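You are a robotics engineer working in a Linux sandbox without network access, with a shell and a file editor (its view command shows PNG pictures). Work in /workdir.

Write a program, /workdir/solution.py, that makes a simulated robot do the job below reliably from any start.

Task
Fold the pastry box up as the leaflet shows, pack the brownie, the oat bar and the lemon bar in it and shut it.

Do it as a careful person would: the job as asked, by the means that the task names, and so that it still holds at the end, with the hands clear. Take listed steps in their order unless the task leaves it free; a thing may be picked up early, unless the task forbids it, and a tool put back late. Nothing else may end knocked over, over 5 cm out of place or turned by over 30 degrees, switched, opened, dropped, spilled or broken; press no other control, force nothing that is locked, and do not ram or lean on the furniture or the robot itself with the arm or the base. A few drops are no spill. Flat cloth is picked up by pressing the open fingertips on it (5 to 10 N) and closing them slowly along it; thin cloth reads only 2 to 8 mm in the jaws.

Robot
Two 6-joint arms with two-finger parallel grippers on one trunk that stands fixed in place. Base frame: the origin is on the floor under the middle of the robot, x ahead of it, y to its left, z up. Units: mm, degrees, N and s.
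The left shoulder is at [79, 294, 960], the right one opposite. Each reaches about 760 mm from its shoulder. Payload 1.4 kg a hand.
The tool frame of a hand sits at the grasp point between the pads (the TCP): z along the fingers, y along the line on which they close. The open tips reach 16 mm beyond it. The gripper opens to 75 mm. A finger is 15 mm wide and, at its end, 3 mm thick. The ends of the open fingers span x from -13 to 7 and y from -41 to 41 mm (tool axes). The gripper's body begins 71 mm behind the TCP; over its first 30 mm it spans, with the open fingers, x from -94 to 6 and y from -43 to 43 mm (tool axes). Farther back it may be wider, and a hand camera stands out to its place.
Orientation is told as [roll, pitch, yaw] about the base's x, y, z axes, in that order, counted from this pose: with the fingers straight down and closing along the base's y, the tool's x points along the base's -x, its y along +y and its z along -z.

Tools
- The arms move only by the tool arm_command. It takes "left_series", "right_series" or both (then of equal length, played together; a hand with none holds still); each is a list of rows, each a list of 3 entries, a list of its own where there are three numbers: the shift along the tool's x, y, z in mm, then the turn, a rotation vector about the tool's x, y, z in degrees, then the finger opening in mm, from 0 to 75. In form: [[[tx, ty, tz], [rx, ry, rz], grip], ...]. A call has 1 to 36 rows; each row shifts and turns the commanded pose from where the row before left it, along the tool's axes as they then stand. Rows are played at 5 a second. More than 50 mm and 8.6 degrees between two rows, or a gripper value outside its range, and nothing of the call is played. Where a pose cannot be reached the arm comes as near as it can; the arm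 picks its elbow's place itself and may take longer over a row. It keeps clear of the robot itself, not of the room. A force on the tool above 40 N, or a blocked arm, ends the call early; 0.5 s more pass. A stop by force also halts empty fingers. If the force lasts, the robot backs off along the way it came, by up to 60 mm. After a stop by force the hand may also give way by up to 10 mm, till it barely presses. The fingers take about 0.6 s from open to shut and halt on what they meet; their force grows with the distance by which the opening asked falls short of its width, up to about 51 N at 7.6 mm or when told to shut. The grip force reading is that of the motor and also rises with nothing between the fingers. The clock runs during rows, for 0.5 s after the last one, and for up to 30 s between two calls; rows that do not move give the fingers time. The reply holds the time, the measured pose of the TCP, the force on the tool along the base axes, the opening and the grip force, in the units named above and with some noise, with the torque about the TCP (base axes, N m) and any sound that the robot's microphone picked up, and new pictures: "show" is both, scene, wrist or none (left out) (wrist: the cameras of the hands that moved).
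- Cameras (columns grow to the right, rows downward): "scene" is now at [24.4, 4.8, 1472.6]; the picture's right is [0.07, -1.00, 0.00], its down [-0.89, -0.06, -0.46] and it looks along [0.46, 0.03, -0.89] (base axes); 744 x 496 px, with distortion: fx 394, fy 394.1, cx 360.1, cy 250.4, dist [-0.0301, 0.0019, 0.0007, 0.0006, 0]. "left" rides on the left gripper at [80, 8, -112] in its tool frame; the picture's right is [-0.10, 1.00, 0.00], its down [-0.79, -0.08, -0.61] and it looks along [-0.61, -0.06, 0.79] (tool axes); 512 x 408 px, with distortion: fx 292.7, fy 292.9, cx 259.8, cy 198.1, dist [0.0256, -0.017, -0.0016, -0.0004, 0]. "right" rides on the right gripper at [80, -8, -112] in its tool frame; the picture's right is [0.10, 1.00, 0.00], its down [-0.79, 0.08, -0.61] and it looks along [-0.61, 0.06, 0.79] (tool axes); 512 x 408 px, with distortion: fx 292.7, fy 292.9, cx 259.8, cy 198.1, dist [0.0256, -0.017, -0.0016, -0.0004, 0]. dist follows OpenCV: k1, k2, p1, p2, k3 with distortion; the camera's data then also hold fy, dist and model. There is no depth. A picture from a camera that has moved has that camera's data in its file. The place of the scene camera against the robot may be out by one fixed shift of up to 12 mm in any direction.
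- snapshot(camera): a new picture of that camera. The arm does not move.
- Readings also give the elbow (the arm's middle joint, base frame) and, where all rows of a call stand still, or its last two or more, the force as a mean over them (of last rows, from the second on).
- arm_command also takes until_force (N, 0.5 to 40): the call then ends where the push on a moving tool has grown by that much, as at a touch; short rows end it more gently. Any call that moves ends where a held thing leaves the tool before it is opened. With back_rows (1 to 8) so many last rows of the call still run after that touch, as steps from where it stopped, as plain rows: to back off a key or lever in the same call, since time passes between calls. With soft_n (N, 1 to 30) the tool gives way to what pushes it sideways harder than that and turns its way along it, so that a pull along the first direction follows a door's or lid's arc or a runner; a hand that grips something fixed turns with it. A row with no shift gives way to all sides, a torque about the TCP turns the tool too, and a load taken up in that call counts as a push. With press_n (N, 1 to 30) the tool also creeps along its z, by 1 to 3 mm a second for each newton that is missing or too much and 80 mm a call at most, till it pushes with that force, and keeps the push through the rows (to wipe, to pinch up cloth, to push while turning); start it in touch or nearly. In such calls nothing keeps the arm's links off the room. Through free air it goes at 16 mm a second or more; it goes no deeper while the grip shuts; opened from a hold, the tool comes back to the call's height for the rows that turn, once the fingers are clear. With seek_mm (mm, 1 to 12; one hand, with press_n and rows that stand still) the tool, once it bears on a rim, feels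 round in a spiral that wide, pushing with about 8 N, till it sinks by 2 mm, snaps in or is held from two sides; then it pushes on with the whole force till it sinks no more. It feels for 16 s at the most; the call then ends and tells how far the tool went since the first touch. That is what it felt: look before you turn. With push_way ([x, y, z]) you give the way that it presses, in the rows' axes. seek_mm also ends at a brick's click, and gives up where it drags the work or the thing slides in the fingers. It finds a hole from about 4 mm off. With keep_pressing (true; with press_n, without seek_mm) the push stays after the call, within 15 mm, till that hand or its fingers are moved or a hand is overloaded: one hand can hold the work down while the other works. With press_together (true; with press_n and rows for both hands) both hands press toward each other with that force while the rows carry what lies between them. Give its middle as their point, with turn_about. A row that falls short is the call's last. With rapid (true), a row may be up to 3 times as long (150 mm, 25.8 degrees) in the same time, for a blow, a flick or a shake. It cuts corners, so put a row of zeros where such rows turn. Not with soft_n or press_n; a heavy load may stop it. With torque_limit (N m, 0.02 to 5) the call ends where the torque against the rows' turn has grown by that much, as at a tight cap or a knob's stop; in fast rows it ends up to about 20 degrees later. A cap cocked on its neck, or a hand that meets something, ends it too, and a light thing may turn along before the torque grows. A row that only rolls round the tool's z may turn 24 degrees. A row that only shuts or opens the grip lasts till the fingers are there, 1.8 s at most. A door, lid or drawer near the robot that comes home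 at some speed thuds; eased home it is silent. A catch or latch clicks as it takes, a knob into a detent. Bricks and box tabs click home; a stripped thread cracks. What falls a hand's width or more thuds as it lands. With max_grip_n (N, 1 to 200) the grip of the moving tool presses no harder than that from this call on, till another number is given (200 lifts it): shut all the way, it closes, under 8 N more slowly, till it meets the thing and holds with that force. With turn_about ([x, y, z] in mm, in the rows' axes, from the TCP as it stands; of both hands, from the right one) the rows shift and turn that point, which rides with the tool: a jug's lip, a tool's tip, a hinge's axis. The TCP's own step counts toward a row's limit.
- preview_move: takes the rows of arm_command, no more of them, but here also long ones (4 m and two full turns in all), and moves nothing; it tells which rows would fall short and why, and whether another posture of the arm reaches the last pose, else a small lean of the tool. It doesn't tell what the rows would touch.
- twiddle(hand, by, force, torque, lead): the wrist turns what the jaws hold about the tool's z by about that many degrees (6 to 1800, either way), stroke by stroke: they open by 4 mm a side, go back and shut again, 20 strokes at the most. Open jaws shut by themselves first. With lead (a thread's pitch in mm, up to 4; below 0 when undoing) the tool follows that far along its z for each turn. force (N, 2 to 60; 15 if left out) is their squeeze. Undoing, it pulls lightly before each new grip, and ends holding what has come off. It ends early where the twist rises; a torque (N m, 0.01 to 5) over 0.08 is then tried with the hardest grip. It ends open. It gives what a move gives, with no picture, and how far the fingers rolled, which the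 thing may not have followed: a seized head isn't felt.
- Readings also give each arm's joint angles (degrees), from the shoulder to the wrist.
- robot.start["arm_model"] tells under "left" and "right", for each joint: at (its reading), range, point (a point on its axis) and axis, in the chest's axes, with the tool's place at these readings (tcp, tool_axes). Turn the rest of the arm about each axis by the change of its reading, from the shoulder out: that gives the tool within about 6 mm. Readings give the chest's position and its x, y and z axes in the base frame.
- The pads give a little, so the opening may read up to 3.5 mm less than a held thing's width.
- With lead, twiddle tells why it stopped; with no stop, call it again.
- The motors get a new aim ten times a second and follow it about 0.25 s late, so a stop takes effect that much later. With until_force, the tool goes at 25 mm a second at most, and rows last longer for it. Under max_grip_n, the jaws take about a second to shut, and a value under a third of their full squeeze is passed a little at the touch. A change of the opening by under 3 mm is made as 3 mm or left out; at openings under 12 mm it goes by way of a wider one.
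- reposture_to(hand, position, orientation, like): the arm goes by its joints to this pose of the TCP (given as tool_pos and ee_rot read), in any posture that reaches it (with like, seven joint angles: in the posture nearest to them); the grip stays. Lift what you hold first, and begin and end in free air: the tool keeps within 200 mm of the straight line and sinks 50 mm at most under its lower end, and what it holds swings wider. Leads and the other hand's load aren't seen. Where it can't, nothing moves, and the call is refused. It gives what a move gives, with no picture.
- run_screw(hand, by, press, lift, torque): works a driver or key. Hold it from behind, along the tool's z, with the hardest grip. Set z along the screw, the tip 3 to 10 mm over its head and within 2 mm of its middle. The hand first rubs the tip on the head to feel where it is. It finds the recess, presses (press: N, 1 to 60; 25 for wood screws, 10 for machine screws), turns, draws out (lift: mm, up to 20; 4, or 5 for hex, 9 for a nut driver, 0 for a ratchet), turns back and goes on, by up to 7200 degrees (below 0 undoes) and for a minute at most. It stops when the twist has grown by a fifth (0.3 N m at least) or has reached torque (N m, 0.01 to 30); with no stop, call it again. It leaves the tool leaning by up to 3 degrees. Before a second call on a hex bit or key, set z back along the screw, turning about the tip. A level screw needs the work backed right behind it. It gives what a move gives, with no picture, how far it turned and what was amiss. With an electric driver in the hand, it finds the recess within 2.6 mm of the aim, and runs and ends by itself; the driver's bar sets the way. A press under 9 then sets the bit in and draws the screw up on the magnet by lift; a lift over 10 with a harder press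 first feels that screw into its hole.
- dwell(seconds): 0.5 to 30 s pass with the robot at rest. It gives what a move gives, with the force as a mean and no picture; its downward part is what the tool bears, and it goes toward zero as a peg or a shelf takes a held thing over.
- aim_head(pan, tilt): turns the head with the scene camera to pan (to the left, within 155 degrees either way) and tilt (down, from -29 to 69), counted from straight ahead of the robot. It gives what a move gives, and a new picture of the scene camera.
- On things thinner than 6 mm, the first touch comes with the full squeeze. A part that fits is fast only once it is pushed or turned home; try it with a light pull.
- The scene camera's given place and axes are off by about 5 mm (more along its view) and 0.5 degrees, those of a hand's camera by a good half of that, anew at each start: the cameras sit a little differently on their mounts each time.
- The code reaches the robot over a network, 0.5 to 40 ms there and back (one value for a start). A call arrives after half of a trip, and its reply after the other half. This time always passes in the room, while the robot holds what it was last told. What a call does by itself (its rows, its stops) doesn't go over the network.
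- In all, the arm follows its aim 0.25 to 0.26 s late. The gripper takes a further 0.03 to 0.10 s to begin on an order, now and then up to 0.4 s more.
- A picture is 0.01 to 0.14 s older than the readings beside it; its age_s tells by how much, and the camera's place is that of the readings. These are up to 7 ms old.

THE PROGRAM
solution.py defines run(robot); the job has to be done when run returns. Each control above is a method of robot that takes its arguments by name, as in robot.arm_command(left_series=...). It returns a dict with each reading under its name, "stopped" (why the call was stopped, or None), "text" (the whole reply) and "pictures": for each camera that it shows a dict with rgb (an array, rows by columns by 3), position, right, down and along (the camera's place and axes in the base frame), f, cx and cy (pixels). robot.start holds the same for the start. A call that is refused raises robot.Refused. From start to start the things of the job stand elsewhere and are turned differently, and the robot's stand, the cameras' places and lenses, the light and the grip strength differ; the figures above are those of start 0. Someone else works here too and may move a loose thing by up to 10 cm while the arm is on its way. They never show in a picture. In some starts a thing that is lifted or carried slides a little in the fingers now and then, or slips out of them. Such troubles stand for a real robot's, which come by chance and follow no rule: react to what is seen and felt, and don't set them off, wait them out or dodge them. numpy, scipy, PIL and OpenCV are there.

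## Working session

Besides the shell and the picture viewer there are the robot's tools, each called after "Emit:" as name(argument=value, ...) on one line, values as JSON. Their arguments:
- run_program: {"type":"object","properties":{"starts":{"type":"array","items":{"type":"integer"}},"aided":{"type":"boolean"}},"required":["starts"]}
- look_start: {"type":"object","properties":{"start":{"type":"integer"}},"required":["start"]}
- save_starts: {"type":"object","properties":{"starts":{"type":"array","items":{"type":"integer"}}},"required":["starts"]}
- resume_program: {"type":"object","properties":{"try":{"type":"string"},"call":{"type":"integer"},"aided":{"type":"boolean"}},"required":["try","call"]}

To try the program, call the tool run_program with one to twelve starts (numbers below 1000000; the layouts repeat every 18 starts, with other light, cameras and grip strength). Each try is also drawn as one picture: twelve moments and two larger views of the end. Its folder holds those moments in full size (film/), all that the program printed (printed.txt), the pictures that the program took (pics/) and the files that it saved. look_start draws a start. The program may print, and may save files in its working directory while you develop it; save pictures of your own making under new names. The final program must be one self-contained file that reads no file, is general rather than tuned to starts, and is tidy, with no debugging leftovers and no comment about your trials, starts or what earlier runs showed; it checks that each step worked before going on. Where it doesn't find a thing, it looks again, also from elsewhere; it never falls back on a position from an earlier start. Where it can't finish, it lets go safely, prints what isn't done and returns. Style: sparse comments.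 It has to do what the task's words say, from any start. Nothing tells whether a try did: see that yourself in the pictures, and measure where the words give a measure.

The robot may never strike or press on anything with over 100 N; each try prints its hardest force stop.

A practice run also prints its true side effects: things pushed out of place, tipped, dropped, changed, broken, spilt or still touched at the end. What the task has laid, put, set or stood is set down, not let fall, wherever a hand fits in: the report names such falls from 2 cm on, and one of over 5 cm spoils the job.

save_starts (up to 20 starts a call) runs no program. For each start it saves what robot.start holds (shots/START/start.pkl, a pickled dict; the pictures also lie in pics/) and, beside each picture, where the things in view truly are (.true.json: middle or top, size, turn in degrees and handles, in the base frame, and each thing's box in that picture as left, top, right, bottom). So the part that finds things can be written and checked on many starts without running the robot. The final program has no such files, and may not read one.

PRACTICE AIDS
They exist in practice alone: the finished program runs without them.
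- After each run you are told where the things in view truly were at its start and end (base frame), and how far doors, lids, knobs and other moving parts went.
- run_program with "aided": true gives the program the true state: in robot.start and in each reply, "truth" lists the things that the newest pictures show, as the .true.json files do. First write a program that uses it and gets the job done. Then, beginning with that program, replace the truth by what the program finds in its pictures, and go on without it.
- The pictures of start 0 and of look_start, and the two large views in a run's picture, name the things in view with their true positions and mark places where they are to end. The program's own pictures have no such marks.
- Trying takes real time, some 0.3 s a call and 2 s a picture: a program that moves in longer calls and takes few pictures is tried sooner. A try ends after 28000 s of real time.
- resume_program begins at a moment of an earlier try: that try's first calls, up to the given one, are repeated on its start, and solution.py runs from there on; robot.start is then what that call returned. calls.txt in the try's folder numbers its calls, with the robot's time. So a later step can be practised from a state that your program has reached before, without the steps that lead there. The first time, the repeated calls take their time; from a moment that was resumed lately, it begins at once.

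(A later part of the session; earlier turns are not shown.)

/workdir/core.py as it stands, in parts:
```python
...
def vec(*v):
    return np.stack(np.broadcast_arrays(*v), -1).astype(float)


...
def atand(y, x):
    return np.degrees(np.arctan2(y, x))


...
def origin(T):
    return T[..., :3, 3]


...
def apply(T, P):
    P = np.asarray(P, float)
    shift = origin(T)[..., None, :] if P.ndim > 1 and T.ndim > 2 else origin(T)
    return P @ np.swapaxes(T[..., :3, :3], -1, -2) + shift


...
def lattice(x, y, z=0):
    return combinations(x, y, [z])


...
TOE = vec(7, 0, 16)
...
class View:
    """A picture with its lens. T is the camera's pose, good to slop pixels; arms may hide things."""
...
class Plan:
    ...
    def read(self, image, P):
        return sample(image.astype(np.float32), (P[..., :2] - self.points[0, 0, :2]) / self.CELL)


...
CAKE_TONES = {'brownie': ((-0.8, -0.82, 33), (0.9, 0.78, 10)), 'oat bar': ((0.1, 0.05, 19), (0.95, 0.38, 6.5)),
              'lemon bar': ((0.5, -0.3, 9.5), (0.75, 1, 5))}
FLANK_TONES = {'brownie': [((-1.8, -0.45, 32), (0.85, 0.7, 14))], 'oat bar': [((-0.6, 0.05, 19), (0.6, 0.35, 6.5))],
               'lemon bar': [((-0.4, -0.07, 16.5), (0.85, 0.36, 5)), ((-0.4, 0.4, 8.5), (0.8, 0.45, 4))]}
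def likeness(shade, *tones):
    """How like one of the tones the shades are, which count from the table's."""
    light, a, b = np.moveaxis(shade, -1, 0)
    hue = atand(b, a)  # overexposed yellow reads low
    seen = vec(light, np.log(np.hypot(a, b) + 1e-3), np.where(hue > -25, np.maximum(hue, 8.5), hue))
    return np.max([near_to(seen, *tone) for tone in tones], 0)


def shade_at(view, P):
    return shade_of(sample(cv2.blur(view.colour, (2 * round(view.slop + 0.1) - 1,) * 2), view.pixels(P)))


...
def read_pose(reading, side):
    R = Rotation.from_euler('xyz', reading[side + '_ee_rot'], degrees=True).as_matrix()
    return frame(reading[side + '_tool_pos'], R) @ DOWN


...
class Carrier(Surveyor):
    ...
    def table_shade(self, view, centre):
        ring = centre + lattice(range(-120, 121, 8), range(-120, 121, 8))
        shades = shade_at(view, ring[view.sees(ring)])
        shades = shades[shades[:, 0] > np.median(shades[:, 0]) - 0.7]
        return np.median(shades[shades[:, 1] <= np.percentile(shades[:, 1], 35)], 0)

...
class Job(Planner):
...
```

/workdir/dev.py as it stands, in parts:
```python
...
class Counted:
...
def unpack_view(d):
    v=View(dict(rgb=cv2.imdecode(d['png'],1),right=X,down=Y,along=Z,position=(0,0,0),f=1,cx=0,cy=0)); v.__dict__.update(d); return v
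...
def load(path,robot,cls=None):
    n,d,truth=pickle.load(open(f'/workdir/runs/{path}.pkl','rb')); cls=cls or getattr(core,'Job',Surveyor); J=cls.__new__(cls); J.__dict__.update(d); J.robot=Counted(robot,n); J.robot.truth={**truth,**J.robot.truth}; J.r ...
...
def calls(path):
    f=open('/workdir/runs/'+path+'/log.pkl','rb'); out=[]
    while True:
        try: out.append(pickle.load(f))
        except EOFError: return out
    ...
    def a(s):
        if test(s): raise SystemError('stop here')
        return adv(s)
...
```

```bash
cd /workdir && cat src/f_rig.py
```

```text
# ---------------------------------------------------------------- moving the robot

class Stopped(Failed):
    pass


class Slipped(Failed):
    pass


def read_pose(reading, side):
    R = Rotation.from_euler('xyz', reading[side + '_ee_rot'], degrees=True).as_matrix()
    return frame(reading[side + '_tool_pos'], R) @ DOWN


class Hand:
    """Keeps an arm's aim and translates between true and read poses."""
    # Unknowns: joint offsets, joint give under weight, the arm's base, the camera's mount.
    USUAL = np.array([0] * 6 + [0.03, 0.12, 0.32, 0.05] + [0, 0, 0, 0.15, -0.5] + [0] * 6, float)
    SPREAD = np.array([1, 1, 1, 2.5, 2.5, 2.5] + [0.05, 0.12, 0.12, 0.15] + [14, 12, 5, 0.4, 0.5] + [3, 3, 5, 0.3, 0.3, 0.3])

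    def __init__(self, side, reading):
        self.side = side
        self.command = read_pose(reading, side)
        self.lens = inv(self.command) @ View(reading['pictures'][side]).told
        self.grip = float(np.clip(reading[side + '_opening'], 0, 75))
        self.shots, self.tips = [], []
        self.adopt(np.zeros(len(self.SPREAD)))

    def adopt(self, errors):
        self.errors = errors
        x = errors + self.USUAL
        root = frame(shoulder_of(self.side))
        self.offset, self.flex = x[:6], np.r_[0, x[6:10], 0]
        self.base = root @ nudge(np.r_[x[10:15], 0]) @ inv(root)
        self.mount = self.lens @ nudge(x[15:])

    def shift(self, by):
        """Until its next flight, the hand is taken to lie that much farther."""
        self.base = frame(by) @ self.base

    def bend(self, q):
        return self.offset + self.flex * gravity_levers(self.side, q)

    def joints(self, T):
        return joints_for(self.side, inv(self.base) @ T)

    def pose(self, q):
        return self.base @ skeleton(self.side, q)[0]

    def true(self, read):
        q = joints_for(self.side, read)
        return self.pose(q + self.bend(q))

    def as_read(self, T):
        q = self.joints(T)
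        if (q[..., 2] < FORE_BEND + 3).any():
            raise Failed(f'the {self.side} hand cannot reach that far')
        return skeleton(self.side, q - self.bend(q - self.bend(q)))[0]

    def leaning(self, T, force, point):
        """The aim at which the soft joints hold the tool at T while its point presses with that force."""
        def place(q):
            return origin(self.pose(q) @ frame(point))

        q = self.joints(T)
        torque = vec(*(((place(q + d) - place(q)) * force).sum(-1) for d in np.eye(6) * 0.01)) / math.radians(10)
        return np.where((q[..., 2] > FORE_BEND + 3)[..., None, None], self.pose(q + JOINT_GIVE * torque), T)

    def spheres(self, T, opening):
        return apply(self.base, arm_spheres(self.side, self.joints(T), opening))

    @property
    def aim(self):
        return self.true(self.command)


class Rig:
    def __init__(self, robot):
        self.robot, self.reading = robot, robot.start
        self.hands = {side: Hand(side, robot.start) for side in SIDE}
        self.head_shift, self.head_error = np.eye(4), np.eye(4)
        self.heard = ''

    def pose(self, side):
        return self.hands[side].true(read_pose(self.reading, side))

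    def opening(self, side):
        return self.reading[side + '_opening']

    def squeeze(self, side):
        return self.reading[side + '_gripper_force']

    def spheres(self, side):
        return self.hands[side].spheres(self.pose(side), self.opening(side))

    def play(self, paths, grips=None, carrying=False, **options):
        """Plays true poses, one a row; a grip is one number or one a row. Short lists stay at their last entry."""
        paths = {side: join(path) for side, path in paths.items()}
        grips = {side: np.atleast_1d((grips or {}).get(side, hand.grip)).clip(0, 75) for side, hand in self.hands.items()}
        count = max(len(a) for a in (*paths.values(), *grips.values()))

        def filled(a):
            return a[np.arange(count).clip(0, len(a) - 1)]

        aims = {side: filled(paths.get(side, join(hand.aim))) for side, hand in self.hands.items()}
        grips = {side: filled(grips[side]) for side in SIDE}
        if arm_gap(*(self.hands[side].spheres(aims[side], grips[side]) for side in SIDE)).min() < -3:
            raise Failed('the arms would meet')
        commands = {side: self.hands[side].as_read(aims[side]) for side in SIDE}
        sides, done = list(paths), 0
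        for _ in range(count + 3):
            done = self.play_some(sides, commands, grips, done, options)
            why = self.reading['stopped']
            if why:
                self.forget_aims(paths)
                if 'left the tool' not in why:
                    raise Stopped(why)
                if carrying:
                    raise Slipped(why)
                sides, done = list(SIDE), min(done, count - 1)
            if done >= count:
                return

    def play_some(self, sides, commands, grips, first, options):
        """Sends one call's worth of rows from first on, and tells with which row to go on."""
        series, source = {side: [] for side in sides}, []
        last = {side: self.hands[side].command for side in sides}
        for i in range(first, len(commands[sides[0]])):
            parts = max(steps_between(last[side], commands[side][i], 49, 8.5) for side in sides)
            if source and len(source) + parts > 36:
                break
            for side in sides:
                way = blend(last[side], commands[side][i], np.arange(parts + 1) / parts)
                series[side] += [[list(d[:3]), list(d[3:]), float(grips[side][i])] for d in twist(inv(way[:-1]) @ way[1:])]
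                last[side] = commands[side][i]
            source += [i] * parts
        self.reading = self.robot.arm_command(**{side + '_series': series[side] for side in sides}, **options)
        self.heard += self.reading.get('heard') or ''
        row = re.search(r'row (\d+)', self.reading['stopped'] or '')
        i = source[min(int(row[1]), len(source)) - 1] if row else source[-1]
        for side in sides:
            self.hands[side].command, self.hands[side].grip = commands[side][i], float(grips[side][i])
        return i + 1

    def forget_aims(self, moved):
        """A stop sets both aims to where the hands are; those that were moving get theirs anew."""
        for side, hand in self.hands.items():
            hand.command = read_pose(self.reading, side)
        for side in moved:
            with contextlib.suppress(Failed):
                self.reposture(side)

    def reposture(self, side):
        command = self.hands[side].command
        orientation = Rotation.from_matrix((command @ DOWN)[:3, :3]).as_euler('xyz', degrees=True)
        try:
            self.reading = self.robot.reposture_to(hand=side, position=list(origin(command)), orientation=list(orientation),
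                                                   like=self.reading[side + '_joint angles'])
            why = self.reading['stopped']
        except self.robot.Refused as refusal:
            why = refusal
        if why:
            self.forget_aims(())
            raise Failed(f'the {side} hand is held back: {why}')

    def go(self, side, path, grip=None, force=None, point=TIP, **options):
        """Moves one hand; force is what its point is to press with."""
        path = path if force is None else self.hands[side].leaning(path, force, point)
        self.play({side: path}, None if grip is None else {side: grip}, **options)

    def set_grip(self, side, opening, rows=3, **options):
        self.go(side, self.hands[side].aim, [opening] * rows, **options)

    def wait(self, seconds):
        self.reading = self.robot.dwell(seconds=seconds)
        self.heard += self.reading.get('heard') or ''

    def settle(self, side):
        """In free air: brings a hand that was held back onto its aim."""
        distance, angle = apart(self.hands[side].command, read_pose(self.reading, side))
        if distance > 6 or angle > 2:
            self.reposture(side)

    def view(self, camera):
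        view = View(self.reading['pictures'][camera])
        view.arms = [self.spheres(side) for side in SIDE]
        if camera == 'scene':
            view.T = self.head_shift @ view.told @ self.head_error
        else:
            view.read, view.slop = read_pose(self.reading, camera), 2.5
            view.T = self.pose(camera) @ self.hands[camera].mount
        return view

    def look(self, camera):
        self.reading = {**self.reading, 'pictures': self.robot.snapshot(camera=camera)['pictures']}
        return self.view(camera)

    def turn_head(self, pan, tilt):
        self.reading = self.robot.aim_head(pan=pan, tilt=tilt)
        return self.view('scene')


# ---------------------------------------------------------------- keeping clear
# A margin is zero where something gets too tight; it counts about one for each millimetre to spare.

ROOMY = 25
ARMS_APART = 35


class Mover(Rig):
    """Knows where things stand and moves the hands round them."""
    setbacks = 0

    def __init__(self, robot):
        super().__init__(robot)
        self.table, self.blocks, self.cakes, self.box, self.angles = np.eye(4), [], {}, None, {}
        self.packed, self.load = {}, None
        self.busy = {}  # hands at work, each with the way that it has to go back along before it lets go, if any

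    def whim(self, shape):
        """Random costs, so that what has just failed is tried another way."""
        return np.random.default_rng(self.setbacks).uniform(0, 4 * min(self.setbacks, 3), shape)

    def all_cakes(self):
        return {**self.cakes, **{name: self.box @ T for name, T in self.packed.items()}}

    def room_gap(self, P, radii):
        return np.min([(block.distance(P) - radii).min(-1) for block in self.blocks] + [np.full(P.shape[:-2], 999)], 0)

    def inland(self, P):
        return apply(inv(self.table), P)[..., 1]

    def cake_gap(self, P, radii, but=None):
        cakes = self.all_cakes() if but else self.cakes
        gaps = [(cake_block(name, T).distance(P) - radii).min(-1) for name, T in cakes.items() if name != but]
        return np.min(gaps + [np.full(P.shape[:-2], 999)], 0)

    def margin(self, side, T, opening=0, box=None, angles=None, touch=(), other=None, tips=False):
        """How much room an arm has. Its fingers may meet the panels or the cake in touch, its very tips all panels."""
        hand = self.hands[side]
        q = hand.joints(T)
        read = q - hand.bend(q)
        panels = {} if box is None else {name: box @ pose for name, pose in unfold(angles).items()
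                                         if (apply(pose, PANELS[name].outline)[..., 2] > 8).any() or (origin(box)[..., 2] > TABLE + 5).any()}
        shape = np.broadcast_shapes(q.shape[:-1], np.shape(opening), *(p.shape[:-2] for p in panels.values()),
                                    () if other is None else other.shape[:-2])
        margin = np.broadcast_to(3 * (slack(read) - 2), shape).copy()
        ok = margin > -20
        margin[~ok] -= 60

        def each(a, axes):
            return np.broadcast_to(a, shape + np.shape(a)[np.ndim(a) - axes:])[ok]

        if not ok.any():
            return margin
        S = apply(hand.base, arm_spheres(side, each(q, 1), each(opening, 0)))
        believed = arm_spheres(side, each(read, 1), each(opening, 0))
        cake = next((name for name in touch if name in CAKES), None)
        first = 0 if tips else TIPS
        gaps = [margin[ok], self.room_gap(S, RADII) - (0 if cake and not tips else 8), 2 * self.cake_gap(S, RADII, cake) - 4,
                3 * (S[:, FINGERS:, 2] - RADII[FINGERS:] - TABLE - CARD).min(1)]
        if tips:
            gaps.append(1.5 * (S[:, :FINGERS, 2] - RADII[:FINGERS] - TABLE - CARD).min(1))
        elif not cake:
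            gaps.append(np.where(S[:, :2, 2] < TABLE + 9, self.inland(S[:, :2]) - 6, 999).min(1))
        for block, P, spare in ((CHEST, S, 3), (CHEST, believed, 11), (NECK, believed, 15), (SHOULDERS[side], believed, 15)):
            gaps.append(2 * ((block.distance(P[:, :-3]) - RADII[:-3]).min(1) - spare))
        for name, pose in panels.items():
            start = FINGERS if name in touch else first
            block = Block(each(pose, 2), PANELS[name].low, PANELS[name].high)
            gaps.append((1.5 if tips else 3) * (block.distance(S[:, start:-4]) - RADII[start:-4]).min(1))
        if other is not None:
            gaps.append(arm_gap(S, each(other, 2)) - ARMS_APART)
        margin[ok] = np.min(gaps, 0)
        return margin

    def arm_margin(self, side, T):
        """How far an aim keeps from what the robot would hold it back at: its joints' ends and its chest."""
        q = self.hands[side].joints(T)
        q = q - self.hands[side].bend(q)
        return np.minimum(3 * slack(q), 2 * ((CHEST.distance(arm_spheres(side, q, 0)[..., :-3, :]) - RADII[:-3]).min(-1) - 11))

    def free_margin(self, side, T, opening):
        margin = self.margin(side, T, opening, self.box, self.angles, self.load[1:2] if self.load else (), self.spheres(OTHER[side]), True)
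        return np.minimum(margin, self.load_margin(T)) if self.load else margin

    def find_way(self, start, goal, margin, travel, spread, bias=0, least=0):
        """A path of numbers from start to goal that keeps its margin, with the margin at each point.

        travel tells how many millimetres a step in the numbers comes to.
        """
        ends = margin(np.array([start, goal]))
        length = travel(goal - start)

        def ways(x, count):
            t = np.linspace(0, 1, count)[:, None]
            bumps = np.stack([np.interp(t, (0, 0.25, 0.75, 1), k) for k in ((0, 1, 0, 0), (0, 0, 1, 0))])
            return start + t * (goal - start) + (x.reshape(len(x), 2, 1, -1) * bumps).sum(1)

        def lack(way):
            gone = np.cumsum(travel(np.diff(way, axis=1, prepend=way[:, :1])), 1)
            left = gone[:, -1:] - gone
            wanted = np.minimum(ROOMY, np.minimum(ends[0] - 2 + 0.3 * gone, ends[1] - 2 + 0.3 * left))
            return np.maximum(wanted - margin(way), 0), gone[:, -1]

        def score(x):
            short, gone = lack(ways(x, count))
            return -short.max(1) - short.mean(1) - (gone - length) / 100

        best, dense = np.zeros(2 * len(start)), int(length / 8) + 30
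        for count, wide in ((int(length / 30) + 12, 0.6), (int(length / 15) + 20, 1.5), (dense, 1)):
            if lack(ways(best[None], dense))[0].max() < (3 if wide < 1 else 12):
                break
            centre = np.tile(bias * np.ones(len(start)), 2) if wide != 1 else best
            best, _ = search(score, centre, np.tile(spread, 2) * wide, 100, 14, enough=-3)
        way = ways(best[None], dense)[0]
        margins = margin(way)
        if margins.min() < min(least, ends.min() - 6):
            raise Failed('found no free way')
        return way, margins

    def paced(self, way, margins, travel, fastest=45):
        """Picks rows from a dense path: short ones where it is tight."""
        tight = np.min([np.pad(margins, 3, 'edge')[i:i + len(margins)] for i in range(7)], 0)
        clock = np.cumsum(travel(np.diff(way, axis=0, prepend=way[:1])) / np.clip(1.4 * tight, 10, fastest) + 1e-6)
        ticks = np.linspace(0, clock[-1], math.ceil(clock[-1]) + 1)[1:]
        return np.array([np.interp(ticks, clock, column) for column in way.T]).T

    def fly(self, side, T, opening=None):
        """Takes a free hand to T."""
        hand = self.hands[side]
        opening = hand.grip if opening is None else opening
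        if opening < hand.grip - 3.5:
            self.narrow(side, opening)
        hand.adopt(hand.errors)

        def travel(dq):
            return norm(dq * (8, 6, 7, 5, 4.5, 5))

        way, margins = self.find_way(hand.joints(hand.aim), hand.joints(T), lambda q: self.free_margin(side, hand.pose(q), hand.grip),
                                     travel, vec(14, 14, 16, 22, 14, 20), vec(0, -4, -5, 9, 0, 0))
        path = join(hand.pose(self.paced(way, margins, travel)), T, T)
        self.go(side, path, [hand.grip] * (len(path) - 2) + [opening], carrying=bool(self.load))
        self.settle(side)

    def narrow(self, side, opening):
        """Closes empty jaws, once they are clear of what they held."""
        hand, wide = self.hands[side], self.hands[side].grip
        for attempt in range(3):
            margins = self.free_margin(side, hand.aim, np.linspace(wide, opening, 12))
            if attempt or margins.min() < min(20, margins[0] - 3):
                self.withdraw(side, 25)
            self.set_grip(side, opening, max_grip_n=200)
            if self.opening(side) < opening + (3 if opening else 1.2):
                return
            self.set_grip(side, wide)
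        raise Failed(f'something is caught in the {side} hand')

    def reaches(self, side, T):
        q = self.hands[side].joints(T)
        return slack(q - self.hands[side].bend(q)) > 0.5

    def within_reach(self, side, way):
        """A path as far as the hand can follow it."""
        return way[:max(np.cumprod(self.reaches(side, way)).sum(), 1)]

    def leave_by(self, side, way):
        """Takes a hand away along a path, pitched about its tips where the wrist would not bend far enough."""
        pivot = frame(apply(way, TIP))[:, None] @ turn(Z, heading(side, origin(way[0])))
        T = pivot @ turn(Y, -np.arange(0, 19, 1.5)) @ inv(pivot) @ way[:, None]
        self.go(side, self.within_reach(side, T[np.arange(len(T)), self.reaches(side, T).argmax(1)]))
        self.busy.pop(side, None)

    def withdraw(self, side, distance):
        """Draws a hand back along its fingers."""
        self.leave_by(side, back_off(self.hands[side].aim, np.linspace(0, distance, int(distance / 12) + 2)))

    def stand_aside(self, side, points=None, avoid=None, card=None):
        """Parks a free hand where it hides none of the points, away from the arm's spheres in avoid and the points in card."""
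        hand = self.hands[side]
        bearing, radius, height, pitch = combinations(np.arange(-80, 71, 10), (150, 210, 280), (190, 250, 330), (0, 25)).T
        tips = shoulder_of(side) * (1, 1, 0) + vec(radius * cosd(bearing), radius * sind(bearing), TABLE + height)
        T = join(hand.aim, tip_at(tips, bearing, pitch))
        S = hand.spheres(T, 30)
        cost = 3 * np.maximum(ROOMY + 5 - self.free_margin(side, T, 30), 0) + norm(S - S[0]).mean(1) / 40
        cost[0] -= 8
        if avoid is not None:
            cost += 2 * np.maximum(ARMS_APART + 45 - arm_gap(S[:, None], avoid.reshape(-1, len(RADII), 3)).min(1), 0)
        if card is not None:
            cost += 2 * np.maximum(40 - (norm(S[:, :, None] - card[::3]).min(-1) - RADII).min(-1), 0)
        if points is not None:
            cost += [100 * hidden_by(centres, origin(self.eye), points).mean() for centres in S]
        if cost.argmin():
            self.fly(side, T[cost.argmin()], 0)
```

```bash
cd /workdir && cat dev.py && ls runs | tail -14 && ls runs/110_start201 | head -30 && ls runs/110_start201/pics | grep -v scene | tr '\n' ' ' | cut -c1-1500; grep -h -E "gripped|lowered|carry" runs/110_start*/printed.txt | cut -c1-110 | awk '{print}' | grep gripped | awk '{print $(NF-1), $NF}' | tr '\n' ';'
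```

```text
# development wrapper: call counter, truth, checkpoints
import sys,pickle,os,time
sys.path.insert(0,'/workdir')
import core
from core import *
np.set_printoptions(precision=1,suppress=True,linewidth=200)
class Counted:
    def __init__(s,robot,n=0): s.r=robot; s.n=n; s.start=robot.start; s.Refused=robot.Refused; s.truth={}; s.fresh=[]; s.job=None; s.log=open('log.pkl','wb'); s.take(robot.start)
    def take(s,r):
        for t in r.get('truth') or []:
            if t['name']!='lid': s.truth[t['name'].replace('pastry box ','')]=t
        if r.get('truth'): s.fresh=[t['name'].replace('pastry box ','') for t in r['truth'] if t['name']!='lid']
    def __getattr__(s,k):
        f=getattr(s.r,k)
        def g(**a):
            s.n+=1
            try: r=f(**a)
            except s.Refused as e: print('  [%d] REFUSED'%s.n,k,e); s.n-=1; raise
            s.take(r)
            J=s.job; pickle.dump((s.n,k,a,{x:v for x,v in r.items() if x not in ('pictures','text','truth')},J and {x:h.command for x,h in J.hands.items()}),s.log); s.log.flush()
            for k2 in r:
                if not k2.startswith(('left','right','chest','head pan','time','text','pictures','truth','stop','taken')) or (k2=='stopped' and r[k2]): print('  [%d]'%s.n,k2,str(r[k2]).replace('the commanded pose is now the measured one','').replace('stopped in ','')[:110])
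            for l in r['text'].split('\n'):
                if l.split(':')[0] not in r and 'joints allow' not in l and l.strip(): print('  [%d] TEXT'%s.n,l[:200])
            return r
        return g
def fmt(w):
    if isinstance(w,np.ndarray) and w.shape==(4,4): return '(%.1f %.1f %.0f y%.1f)'%(*origin(w)-(0,0,740),yaw_of(w))
    if isinstance(w,dict): return '{'+' '.join(f'{k}={fmt(v)}' for k,v in w.items())+'}'
    return '%.1f'%w if isinstance(w,(float,np.floating)) else str(w)
SHORT={'front':'front wall','top':'wall top','inner':'inner wall','back':'back wall','lid':'lid','flap':'lid flap'}
for a,b in (('near','left'),('far','right')): SHORT.update({a+' side':b+' side',a+' front ear':b+' front ear',a+' back ear':b+' back ear',a+' wing':b+' lid wing'})
def tangles(r,fresh=False): return {k:r.truth[v]['now'] for k,v in SHORT.items() if v in r.truth and 'now' in r.truth[v] and (not fresh or v in r.fresh)}
def tbox(r):
    t=r.truth.get('pastry box'); return None if t is None else on_table(*t['centre'][:2],t['yaw'])
def pack_view(v):
    d={k:x for k,x in v.__dict__.items() if k not in ('rgb','colour','red','warm','tint')}; d['png']=cv2.imencode('.png',v.rgb)[1]; return d
def unpack_view(d):
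    v=View(dict(rgb=cv2.imdecode(d['png'],1),right=X,down=Y,along=Z,position=(0,0,0),f=1,cx=0,cy=0)); v.__dict__.update(d); return v
def note(s,*w):
    r=s.robot
    if w[0]=='observe':
        _,box,ang,agree,expected,views=w; tb=tbox(r); ta=tangles(r)
        pickle.dump(dict(views=[pack_view(v) for v in views],before=s.box,angles=dict(s.angles),box=box,found=ang,tbox=tb,tangles=ta,fresh=tangles(r,True)),open('obs_%04d.pkl'%r.n,'wb'))
        w=('observe',box,'%d/%d'%(agree,expected),*['%s %.0f>%.0f (%.0f)'%(k,s.angles.get(k,0),v,ta.get(k,np.nan)) for k,v in ang.items()])
        if tb is not None: w+=('err',np.r_[origin(box)[:2]-origin(tb)[:2],wrap(yaw_of(box)-yaw_of(tb))])
    if w[0]=='close':
        pickle.dump(dict(view=pack_view(w[-1]),name=w[1],near=s.cakes[w[1]],found=w[2],truth=r.truth.get(w[1])),open('close_%04d.pkl'%r.n,'wb')); w=w[:-1]
    if w[0]=='aim':
        pickle.dump(dict(view=pack_view(w[-1]),box=s.box,angles=dict(s.angles)),open('aim_%04d.pkl'%r.n,'wb'))
        if norm(w[1])<2.5: return
        w=('aim',w[1][:2],w[2],w[3][0][:2],w[3][1])
    if w[0]=='still': pickle.dump(dict(view=pack_view(w[-1]),name=w[1],near=s.cakes[w[1]]),open('still_%04d.pkl'%r.n,'wb')); w=w[:-1]
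    if w[0] in ('close','cake') and w[1] in r.truth: t=r.truth[w[1]]; w+=('true',np.array(t['centre'][:2]),t['yaw'])
    if w[0]=='sure' and w[1]<1.5 and w[3]>0.8*w[4]: return
    if w[0]=='calibrated': w=w[:-1]
    print('[%d]'%r.n,*map(fmt,w),flush=True)
core.Surveyor.note=note
def save(name,J):
    r,rd=J.robot,J.reading; J.robot=None; J.reading={k:v for k,v in rd.items() if k!='pictures'}
    pickle.dump((r.n,J.__dict__,r.truth),open(name+'.pkl','wb')); J.robot,J.reading=r,rd; print('CHECKPOINT',name,'call',r.n)
def load(path,robot,cls=None):
    n,d,truth=pickle.load(open(f'/workdir/runs/{path}.pkl','rb')); cls=cls or getattr(core,'Job',Surveyor); J=cls.__new__(cls); J.__dict__.update(d); J.robot=Counted(robot,n); J.robot.truth={**truth,**J.robot.truth}; J.robot.job=J; return J
def quiet(J): J.robot.aim_head(pan=150,tilt=-25)
def begin(robot,cls=None):
    J=(cls or getattr(core,'Job',Planner))(Counted(robot)); J.robot.job=J; return J
def calls(path):
    f=open('/workdir/runs/'+path+'/log.pkl','rb'); out=[]
    while True:
        try: out.append(pickle.load(f))
        except EOFError: return out
_settle=Rig.settle
def settle(s,side):
    c=s.hands[side].command; d,a=apart(c,read_pose(s.reading,side))
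    if d>6 or a>2:
        q=joints_for(side,c); S=arm_spheres(side,q,s.opening(side)); g=CHEST.distance(S[:-3])-RADII[:-3]
        print('  [%d] HELD'%s.robot.n,side,'%.1f %.1f'%(d,a),'q',q,'dq',np.delete(s.reading[side+'_joint angles'],2)-q,'tip',apply(c,TIP),'chest',g.argmin(),g.min().round(),'F',s.reading[side+'_ft_force'])
    _settle(s,side)
Rig.settle=settle
_adv=core.Job.advance
def advance(s):
    if hasattr(s.robot,'truth'):
        r,rd=s.robot,s.reading; s.robot=None; s.reading={k:v for k,v in rd.items() if k!='pictures'}; d=dict(s.__dict__); d['last_view']=pack_view(s.last_view)
        d['hands']={k:copy.copy(h) for k,h in s.hands.items()}
        for h in d['hands'].values(): h.tips=[]
        pickle.dump((r.n,d,r.truth),open('ck%04d.pkl'%r.n,'wb')); s.robot,s.reading=r,rd
        ta=tangles(r); bad={k:'%.0f/%.0f'%(s.angles.get(k,0),v) for k,v in ta.items() if abs(s.angles.get(k,0)-v)>9}
        if bad: print('  off:',bad)
    return _adv(s)
core.Job.advance=advance
def resume(path,robot):
    J=load(path,robot)
    if isinstance(J.last_view,dict): J.last_view=unpack_view(J.last_view)
    return J
def go(robot,path=None,stop=4):
    J=resume(path,robot) if path else begin(robot)
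    if path: J.survey=lambda:None
    count=[0]
    def note2(*w):
        note(J,*w)
        if w[0]=='TROUBLE':
            count[0]+=1
            if count[0]>=stop: raise SystemError('enough')
    core.Surveyor.note=lambda s,*w:note2(*w)
    if path:
        del J.survey; core.Surveyor.survey=lambda s:None
    try: J.work(); print('ALL DONE')
    except (Failed,SystemError) as e: print('GAVE UP',e)
    except Exception:
        import traceback; print('CRASH',traceback.format_exc()[-900:])
    print('final',{k:round(v) for k,v in tangles(J.robot).items()}); quiet(J)

def spy(J,*names):
    J.robot.snapshot(camera='scene'); t=tangles(J.robot,True); return ' '.join('%s=%.1f'%(k,t.get(k,np.nan)) for k in names)
def trace(J,side,*names):
    """prints the truth after every move"""
    play=Rig.play
    def p(s,*a,**k):
        try: play(s,*a,**k)
        finally:
            T=inv(s.box)@s.pose(side); print('   [%d]'%s.robot.n,spy(s,*names),'tip',apply(T,TIP),'o %.1f g %.1f'%(s.opening(side),s.squeeze(side)),np.round(s.reading[side+'_ft_force']))
    Rig.play=p
def one(robot,path):
    J=resume(path,robot); return J
def to_file(): sys.stdout=open('full.txt','w',buffering=1)
_go=go
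def go(*a): to_file(); _go(*a)
def until(test):
    """makes the job end when test(job) holds at the start of an advance"""
    adv=core.Job.advance
    def a(s):
        if test(s): raise SystemError('stop here')
        return adv(s)
    core.Job.advance=a
108_start38
109_start38
110_start199
110_start201
110_start203
110_start204
110_start206
110_start207
110_start208
110_start209
110_start210
110_start212
110_start214
110_start215
aim_0058.pkl
aim_0078.pkl
aim_0107.pkl
aim_0131.pkl
aim_0155.pkl
aim_0324.pkl
aim_0402.pkl
aim_0422.pkl
aim_0455.pkl
aim_0476.pkl
aim_0497.pkl
aim_0518.pkl
aim_0580.pkl
aim_0600.pkl
aim_0646.pkl
aim_0674.pkl
aim_0696.pkl
aim_0706.pkl
aim_0726.pkl
aim_0737.pkl
aim_0761.pkl
aim_0771.pkl
aim_0793.pkl
aim_0798.pkl
aim_0817.pkl
aim_0829.pkl
aim_0839.pkl
aim_0860.pkl
aim_0910.pkl
calls.txt
000_left.json 000_left.png 000_right.json 000_right.png 014_left.json 014_left.png 017_left.json 017_left.png 020_left.json 020_left.png 023_left.json 023_left.png 026_left.json 026_left.png 029_left.json 029_left.png 033_left.json 033_left.png 035_left.json 035_left.png 043_right.json 043_right.png 046_right.json 046_right.png 049_right.json 049_right.png 052_right.json 052_right.png 056_right.json 056_right.png 058_right.json 058_right.png 062_right.json 062_right.png 064_right.json 064_right.png 073_left.json 073_left.png 090_left.json 090_left.png 096_left.json 096_left.png 121_left.json 121_left.png 129_left.json 129_left.png 148_left.json 148_left.png 155_left.json 155_left.png 175_left.json 175_left.png 181_left.json 181_left.png 202_left.json 202_left.png 210_left.json 210_left.png 215_left.json 215_left.png 222_left.json 222_left.png 230_right.json 230_right.png 236_right.json 236_right.png 241_left.json 241_left.png 255_left.json 255_left.png 310_left.json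 310_left.png 312_left.json 312_left.png 315_left.json 315_left.png 317_left.json 317_left.png 320_left.json 320_left.png 324_left.json 324_left.png 326_left.json 326_left.png 329_left.json 329_left.png 331_left.json 331_left.png 334_left.json 334_left.png 336_left.json 336_left.png 342_right.json 342_right.png 344_right.json 344_right.png 347_right.json 347_right.png 349_right.json 349_right.png 352_right.json 352_right.png 357_left.json 357_left.png 374_left.json 374_left.png 436_left.json 436_left.png 450_left.j
```

```bash
cd /workdir && ls runs/110_start201 | grep -v -E "^(aim|obs|ck|close)"; for r in runs/110_start*; do echo $r $(grep -h -E "gripped|lowered|carry " $r/full.txt | awk '/carry/{printf "| %s ", $3} /gripped/{printf "%s/%s ", $3,$4}'); done
```

```text
calls.txt
film
film.png
full.txt
log.pkl
pics
printed.txt
solution.py
runs/110_start199 | lemon 40.0/1.2 35.6/4.8 | lemon 39.3/1.3 36.5/0.6 32.3/5.5 | lemon 38.6/0.0 35.0/2.4 33.5/1.6 | lemon | lemon | lemon | lemon | lemon | lemon | lemon
runs/110_start201 | oat | oat 44.9/5.4 | brownie 48.5/3.6 | oat 44.9/6.3 | oat 44.9/6.4 | lemon 39.9/4.1 | brownie 49.2/2.8 | oat 44.9/5.5 | lemon 40.3/3.0
runs/110_start203 | lemon 63.2/2.8 | oat | oat 45.1/6.1 | oat 44.9/5.6 | brownie 48.5/3.7 | brownie 48.7/1.2 45.3/3.5 | lemon 39.9/3.6 | oat 45.0/6.0 | brownie 47.9/2.6 | lemon 40.1/3.5 | lemon 40.1/3.8
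runs/110_start204 | lemon 40.3/3.6 | oat 44.8/5.1 | brownie 48.2/3.4 | lemon 40.6/3.7 | oat 44.8/6.0 | brownie 48.7/3.3
runs/110_start206 | oat 44.8/6.2 | oat 44.8/5.8 | brownie 48.4/3.0 | lemon 40.0/3.8 | brownie 48.4/3.1 | oat 44.8/5.7 | oat 44.8/5.9
runs/110_start207 | lemon 64.4/2.1 63.3/2.2 63.3/2.9 | oat 44.8/5.1 | lemon 39.2/4.3 | brownie 49.6/3.3 | lemon 39.2/4.1
runs/110_start208 | brownie 46.6/6.2 | oat 44.9/5.5 | brownie 48.3/1.5 43.9/4.9 | lemon 37.7/6.5 | lemon 39.4/3.8 | oat 44.9/6.0
runs/110_start209 | oat 45.0/6.2 | lemon 63.5/2.7 | brownie 48.8/3.1 | oat 44.8/4.9 | oat 44.8/5.8 | lemon 38.8/6.3 | lemon 40.3/3.5 | oat 44.8/4.6 | brownie 48.8/3.5
runs/110_start210 | lemon 38.1/3.8 | lemon 39.8/3.6 | oat 45.1/1.9 45.1/5.9 | lemon 39.2/3.8 | brownie | brownie 49.0/3.4 | brownie 48.2/3.6 | oat 44.8/5.8
runs/110_start212 | brownie 47.6/4.6 | lemon 39.8/3.6 | lemon 40.2/2.8 | brownie 49.1/3.3 | oat 45.2/2.6 | oat | oat 44.9/6.1
runs/110_start214 | lemon 40.6/3.4 | lemon 39.4/2.0 36.0/5.7 | brownie 48.2/1.8 44.9/4.3 | oat 44.9/5.2 | brownie 48.5/1.4 44.4/4.9 | lemon 39.1/2.1 36.7/1.6 32.6/6.6
runs/110_start215 | brownie 46.6/6.3 | oat 44.9/5.6 | oat 44.9/5.7 | oat 44.9/5.8 | oat 44.9/6.0 | brownie | brownie 48.6/2.8 | brownie 47.5/4.2 | lemon 40.3/2.7
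```

```bash
cd /workdir && sed -n 1,12p runs/110_start201/calls.txt | cut -c1-150; grep -n snapshot runs/110_start201/calls.txt | sed -n 30,36p | cut -c1-150; cat runs/110_start201/pics/096_left.json | head -c 900; grep -E "carry|gripped|lowered|close" runs/110_start201/full.txt | head -20 | cut -c1-150; sed -n 1,60p src/c_box.py
```

```text
1 1.6 s arm_command
2 6.2 s arm_command
3 7.7 s arm_command
4 10.0 s arm_command
5 11.4 s aim_head
6 12.8 s aim_head
7 23.7 s arm_command
8 23.7 s snapshot
9 36.6 s arm_command
10 39.3 s arm_command
11 39.3 s snapshot
12 45.3 s arm_command
107:107 252.7 s snapshot
124:124 295.1 s snapshot
127:127 299.4 s snapshot
130:130 308.5 s snapshot
131:131 308.7 s snapshot
149:149 360.6 s snapshot
152:152 364.9 s snapshot
{"position": [487.7, 258.6, 907.8], "right": [0.9684, 0.2496, 0.0046], "down": [0.1945, -0.766, 0.6127], "along": [0.1564, -0.5924, -0.7903], "f": 292.7, "cx": 259.8, "cy": 198.1, "fy": 292.9, "dist": [0.0256, -0.017, -0.0016, -0.0004, 0], "model": "radial", "age_s": 0.054}[178] carry oat bar left (642.5 106.2 0 y112.7) (569.4 -222.8 0 y133.6) [31.5 -0.   9. ] 55.0
[181] close oat bar (658.5 106.6 0 y117.4) [16.   0.4  0. ] 0.2 1.0 true [709.  49.] 114.0
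[184] carry oat bar left (702.8 48.2 0 y-67.5) (628.1 98.3 0 y13.6) [-16.4   3.3   5. ] 50.0
[186] close oat bar (703.9 42.9 0 y-65.5) [ 1.1 -5.3  0. ] 0.7 1.0 true [709.  49.] 114.0
[188] gripped 44.9 5.4
[193] lowered 44.9
[195] carry brownie right (575.4 -1.2 0 y0.9) (552.9 -205.5 0 y-16.4) [0.5 0.  4.5] 33.0
[199] close brownie (578.8 -0.1 0 y0.3) [3.4 1.2 0. ] 0.6 1.0 true [585.   1.] 2.0
[201] gripped 48.5 3.6
[206] lowered 48.5
[208] carry oat bar left (628.1 98.3 0 y13.6) (165.4 618.7 0 y13.6) [0.5 0.  4.5] 33.0
[210] close oat bar (631.9 96.3 0 y12.5) [ 3.7 -2.   0. ] 0.8 1.0 true [637.  98.] -167.0
[212] gripped 44.9 6.3
[220] carry oat bar left (557.9 195.0 0 y2.8) (148.1 602.2 0 y13.6) [-2.6  0.   4.5] 24.0
[222] close oat bar (560.2 194.1 0 y0.2) [ 2.3 -1.   0. ] 0.9 1.0 true [568. 197.] 180.0
[224] gripped 44.9 6.4
[228] lowered 44.9
[614] carry lemon bar right (560.8 -119.2 0 y-168.2) (639.8 -122.7 0 y-166.4) [-0.5  0.   4.5] 33.0
[616] close lemon bar (554.0 -119.8 0 y-168.9) [-6.8 -0.6  0. ] 0.9 1.0 true [ 565. -116.] 11.0
[618] gripped 39.9 4.1
# ---------------------------------------------------------------- the box
# The box frame stands on the table under the base's middle, with y toward the lid.

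def mirrored(half):
    return half + [(-x, y) for x, y in half[::-1]]


class Panel:
    """A panel in its own frame: x along its crease, y out over it, z = 0 in the middle of the card."""

    def __init__(self, parent, at, facing, outline):
        self.parent = parent
        self.seat = move(*at, 0 if parent else CARD / 2) @ turn(Z, facing)
        outline = np.array(outline, np.float32)
        if cv2.contourArea(outline, oriented=True) < 0:
            outline = outline[::-1].copy()
        self.outline = np.c_[outline, np.zeros(len(outline))]
        self.low, self.high = self.outline.min(0) - Z * CARD / 2, self.outline.max(0) + Z * CARD / 2
        self.reach = self.high[1]
        hull = cv2.convexHull(outline)[:, 0].astype(float)
        self.normals = unit(np.roll(hull, -1, 0) - hull)[:, ::-1] * (1, -1)
        self.limits = (hull * self.normals).sum(1)

    def holds(self, P):
        return (P[..., :2] @ self.normals.T <= self.limits).all(-1)


def all_panels():
    panels = {
        'base': Panel(None, (0, 0), 0, mirrored([(91.3, -96.7), (91.3, 96.7)])),
        'front': Panel('base', (0, -96.7), 180, mirrored([(92.8, 0), (92.8, 55.3)])),
        'top': Panel('front', (0, 55.3), 0, mirrored([(88.5, 0), (88.5, 6.5)])),
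        'inner': Panel('top', (0, 6.5), 0, mirrored([(88.5, 0), (85.7, 53.5), (70, 53.5), (68, 56.5), (36, 56.5), (34, 53.5)])),
        'back': Panel('base', (0, 96.7), 0, mirrored([(91.5, 0), (91.5, 55.2)])),
        'lid': Panel('back', (0, 55.2), 0, mirrored([(86.8, 0), (86.8, 182.1)])),
        'flap': Panel('lid', (0, 182.1), 0, mirrored([(82.8, 0), (71.2, 47.6)]))}
    for name, s in (('near', -1), ('far', 1)):
        panels[name + ' side'] = Panel('base', (s * 91.3, 0), -90 * s, mirrored([(93.5, 0), (93.5, 55.3)]))
        for ear, t, end in (('front', s, 59.9), ('back', -s, 58.2)):
            corners = [(3.2, 0), (53.3, 0), (53.3, 38.5), (44, end), (3.2, end)]
            panels[f'{name} {ear} ear'] = Panel(name + ' side', (t * 93.5, 0), -90 * t, [(-t * x, y) for x, y in corners])
        corners = [(3.1, 0), (8.4, 11.8), (18.3, 24), (35.5, 36.2), (57.6, 47.4), (158.1, 47.4), (176.5, 0)]
        panels[name + ' wing'] = Panel('lid', (s * 86.8, 0), -90 * s, [(-s * x, y) for x, y in corners])
    return panels


PANELS = all_panels()
NAMES = list(PANELS)


def tipped(tilt):
    """The tray tipped over its front edge."""
    return move(0, -98.2, 0) @ turn(X, tilt) @ move(0, 98.2, 0)


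def unfold(angles):
    """Each panel's pose in the box frame."""
    poses = {None: tipped(angles.get('tilt', 0))}
    for name, panel in PANELS.items():
        poses[name] = poses[panel.parent] @ panel.seat @ turn(X, angles.get(name, 0))
```

```bash
cd /workdir && cat > t9.py <<'E'
from dev import *
import glob,re,json
from PIL import Image
out=[]
for run in sorted(glob.glob('runs/110_start*')):
    R=run[5:]
    L=open(run+'/full.txt').read().split('\n')
    C=calls(R)
    pics=sorted(glob.glob(run+'/pics/*.png'))
    # pictures in order of calls
    snaps=[(n,a['camera'] if k=='snapshot' else 'scene') for n,k,a,r,h in C if k in('snapshot','aim_head')]
    hand=[n for n,c in snaps if c!='scene']
    hp=[p for p in pics if 'scene' not in p and '/000_' not in p]
    if len(hp)!=len(hand): print(R,len(hp),len(hand)); 
    name=None;g=None
    for l in L:
        m=re.match(r'\[(\d+)\] (carry|close|gripped|lowered|TROUBLE) ?(brownie|oat bar|lemon bar)?',l)
        if not m: continue
        n=int(m[1])
        if m[2]=='carry': name=m[3]
        if m[2]=='close': cl=n
        if m[2]=='gripped': g=n
        if m[2] in('lowered','TROUBLE') and g:
            for i,k in enumerate(hand):
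                if g<k<=n and i<len(hp): out.append((R,name,cl,k,hp[i]))
            g=None
pickle.dump(out,open('held.pkl','wb')); print(len(out))
ims=[cv2.resize(cv2.imread(o[4]),(256,204)) for o in out[:40]]
while len(ims)%8: ims.append(ims[0]*0)
cv2.imwrite('v/held.png',np.vstack([np.hstack(ims[i:i+8]) for i in range(0,len(ims),8)]))
E
python3 t9.py
```

```text
31
```

View /workdir/v/held.png

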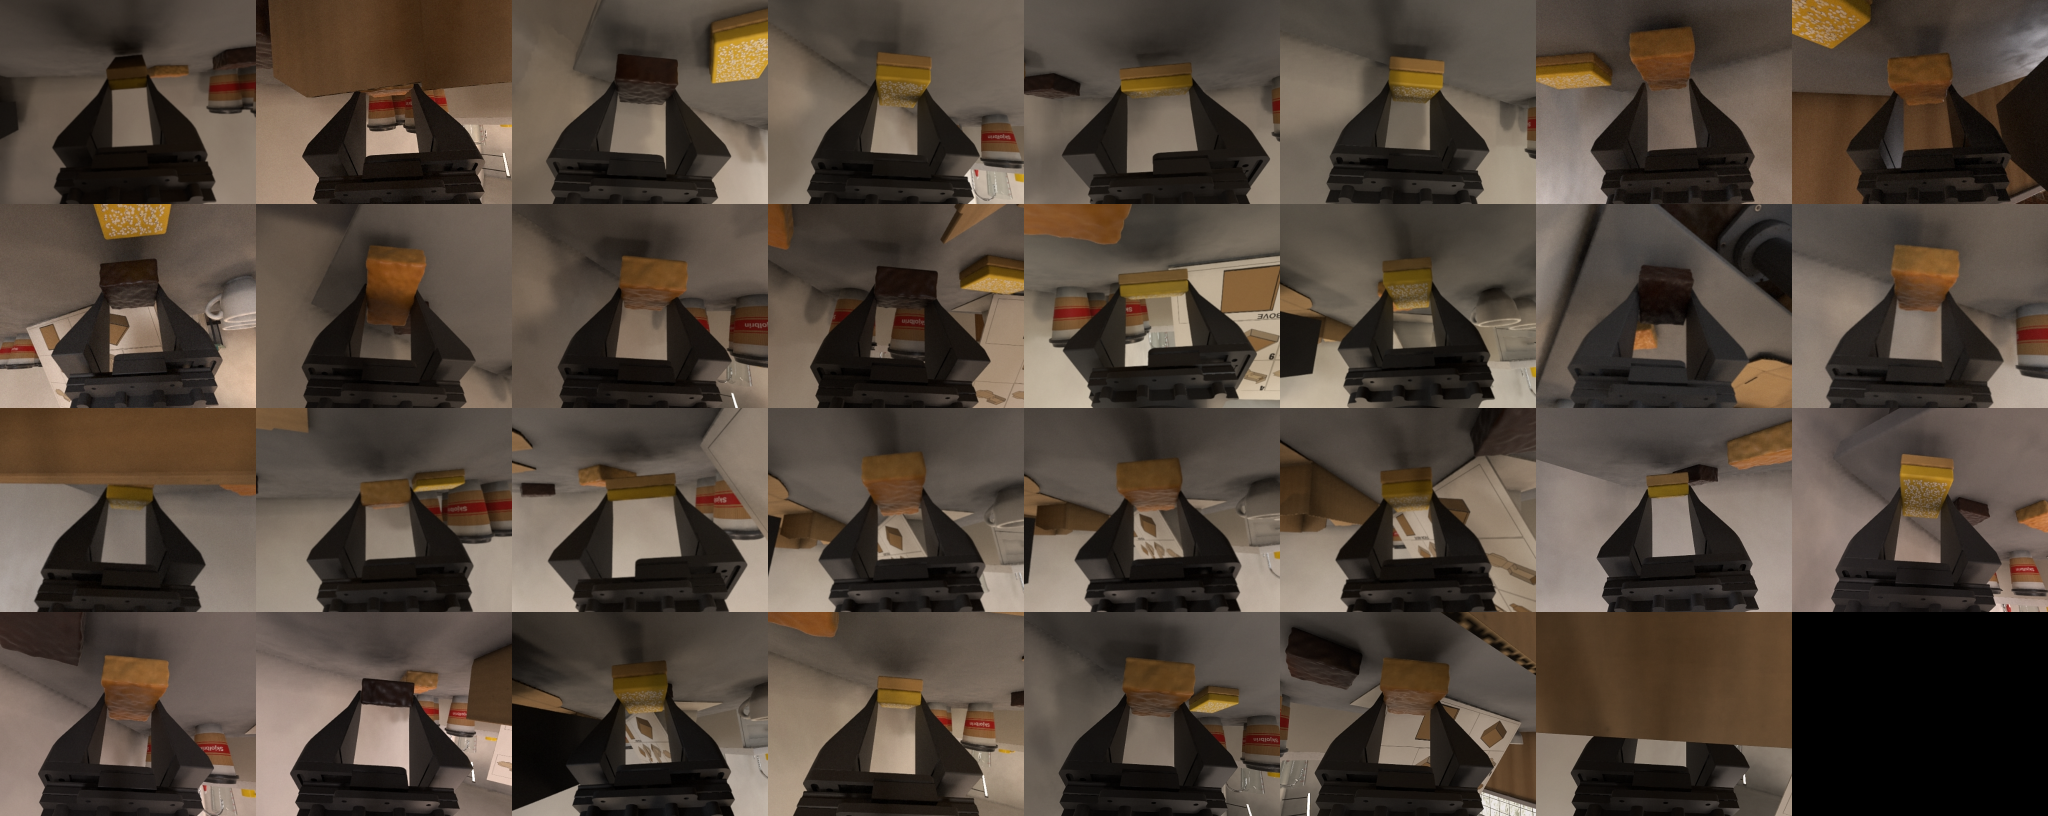

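```bash
cd /workdir && cat > t9.py <<'E'
from dev import *
import glob,re,json
out=pickle.load(open('held.pkl','rb'))
J=Job.__new__(Job)
for R,name,cl,k,p in out:
    d=pickle.load(open(f'runs/{R}/close_{cl:04d}.pkl','rb')); v0=unpack_view(d['view']); grey=J.table_shade(v0,origin(d['near']))
    pic=json.load(open(p[:-3]+'json')); pic['rgb']=cv2.imread(p)[...,::-1]; v=View(pic); v.slop=2.5
    side='left' if 'left' in p else 'right'
    r=[c for c in calls(R) if c[0]<k and side+'_tool_pos' in c[3]][-1][3]
    T=read_pose(r,side)
    P=apply(T,TOE+lattice((-6,-3,0),(-10,-5,0,5,10)))
    s=shade_at(v,P)-grey
    like=likeness(s,CAKE_TONES[name],*FLANK_TONES[name])
    P2=apply(T,vec(-5,0,-30)+lattice((-6,-3,0),(-10,-5,0,5,10)))
    m=np.median(s,0)
    print(R[-3:],name,'%.2f'%like.mean(),'bg %.2f'%likeness(shade_at(v,P2)-grey,CAKE_TONES[name],*FLANK_TONES[name]).mean(),'%.2f %.2f %.0f'%(m[0],np.log(np.hypot(*m[1:])),atand(m[2],m[1])))
E
python3 t9.py
```

```text
199 lemon bar 0.89 bg 0.00 -0.55 0.67 7
201 oat bar 0.03 bg 0.00 -0.07 -0.58 21
201 brownie 0.88 bg 0.00 -0.67 -1.02 35
201 lemon bar 0.79 bg 0.00 0.08 -0.17 11
203 lemon bar 0.74 bg 0.00 0.31 0.55 7
203 lemon bar 0.86 bg 0.00 0.34 0.39 8
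204 oat bar 0.28 bg 0.00 -0.04 -0.36 24
204 oat bar 0.99 bg 0.29 0.25 0.10 19
204 brownie 0.61 bg 0.00 -0.39 -1.22 38
206 oat bar 0.80 bg 0.00 0.07 0.34 18
206 oat bar 0.85 bg 0.00 0.10 -0.04 19
206 brownie 0.87 bg 0.06 -1.30 -0.19 30
207 lemon bar 0.93 bg 0.00 0.30 0.15 8
207 lemon bar 0.71 bg 0.00 0.05 -0.53 12
208 brownie 0.65 bg 0.01 -1.04 -0.15 33
208 oat bar 0.75 bg 0.00 0.31 -0.18 23
208 lemon bar 0.98 bg 0.00 -0.24 0.28 4
209 oat bar 0.96 bg 0.00 0.06 -0.09 17
209 lemon bar 0.97 bg 0.00 -0.12 0.53 7
209 oat bar 0.27 bg 0.01 0.15 -0.32 25
209 oat bar 0.54 bg 0.03 0.04 -0.21 23
209 lemon bar 0.93 bg 0.01 -0.10 0.63 7
210 lemon bar 0.90 bg 0.00 0.14 0.41 6
210 lemon bar 0.74 bg 0.00 0.27 -0.91 12
210 oat bar 0.36 bg 0.00 -0.11 -0.40 24
210 brownie 0.59 bg 0.00 -1.12 -0.92 40
212 lemon bar 0.64 bg 0.00 0.39 -0.45 14
214 lemon bar 0.91 bg 0.00 0.23 0.22 8
215 oat bar 0.50 bg 0.00 0.06 -0.27 24
215 oat bar 0.05 bg 0.03 0.18 -0.66 26
215 oat bar 0.17 bg 0.03 0.19 -0.46 21
```

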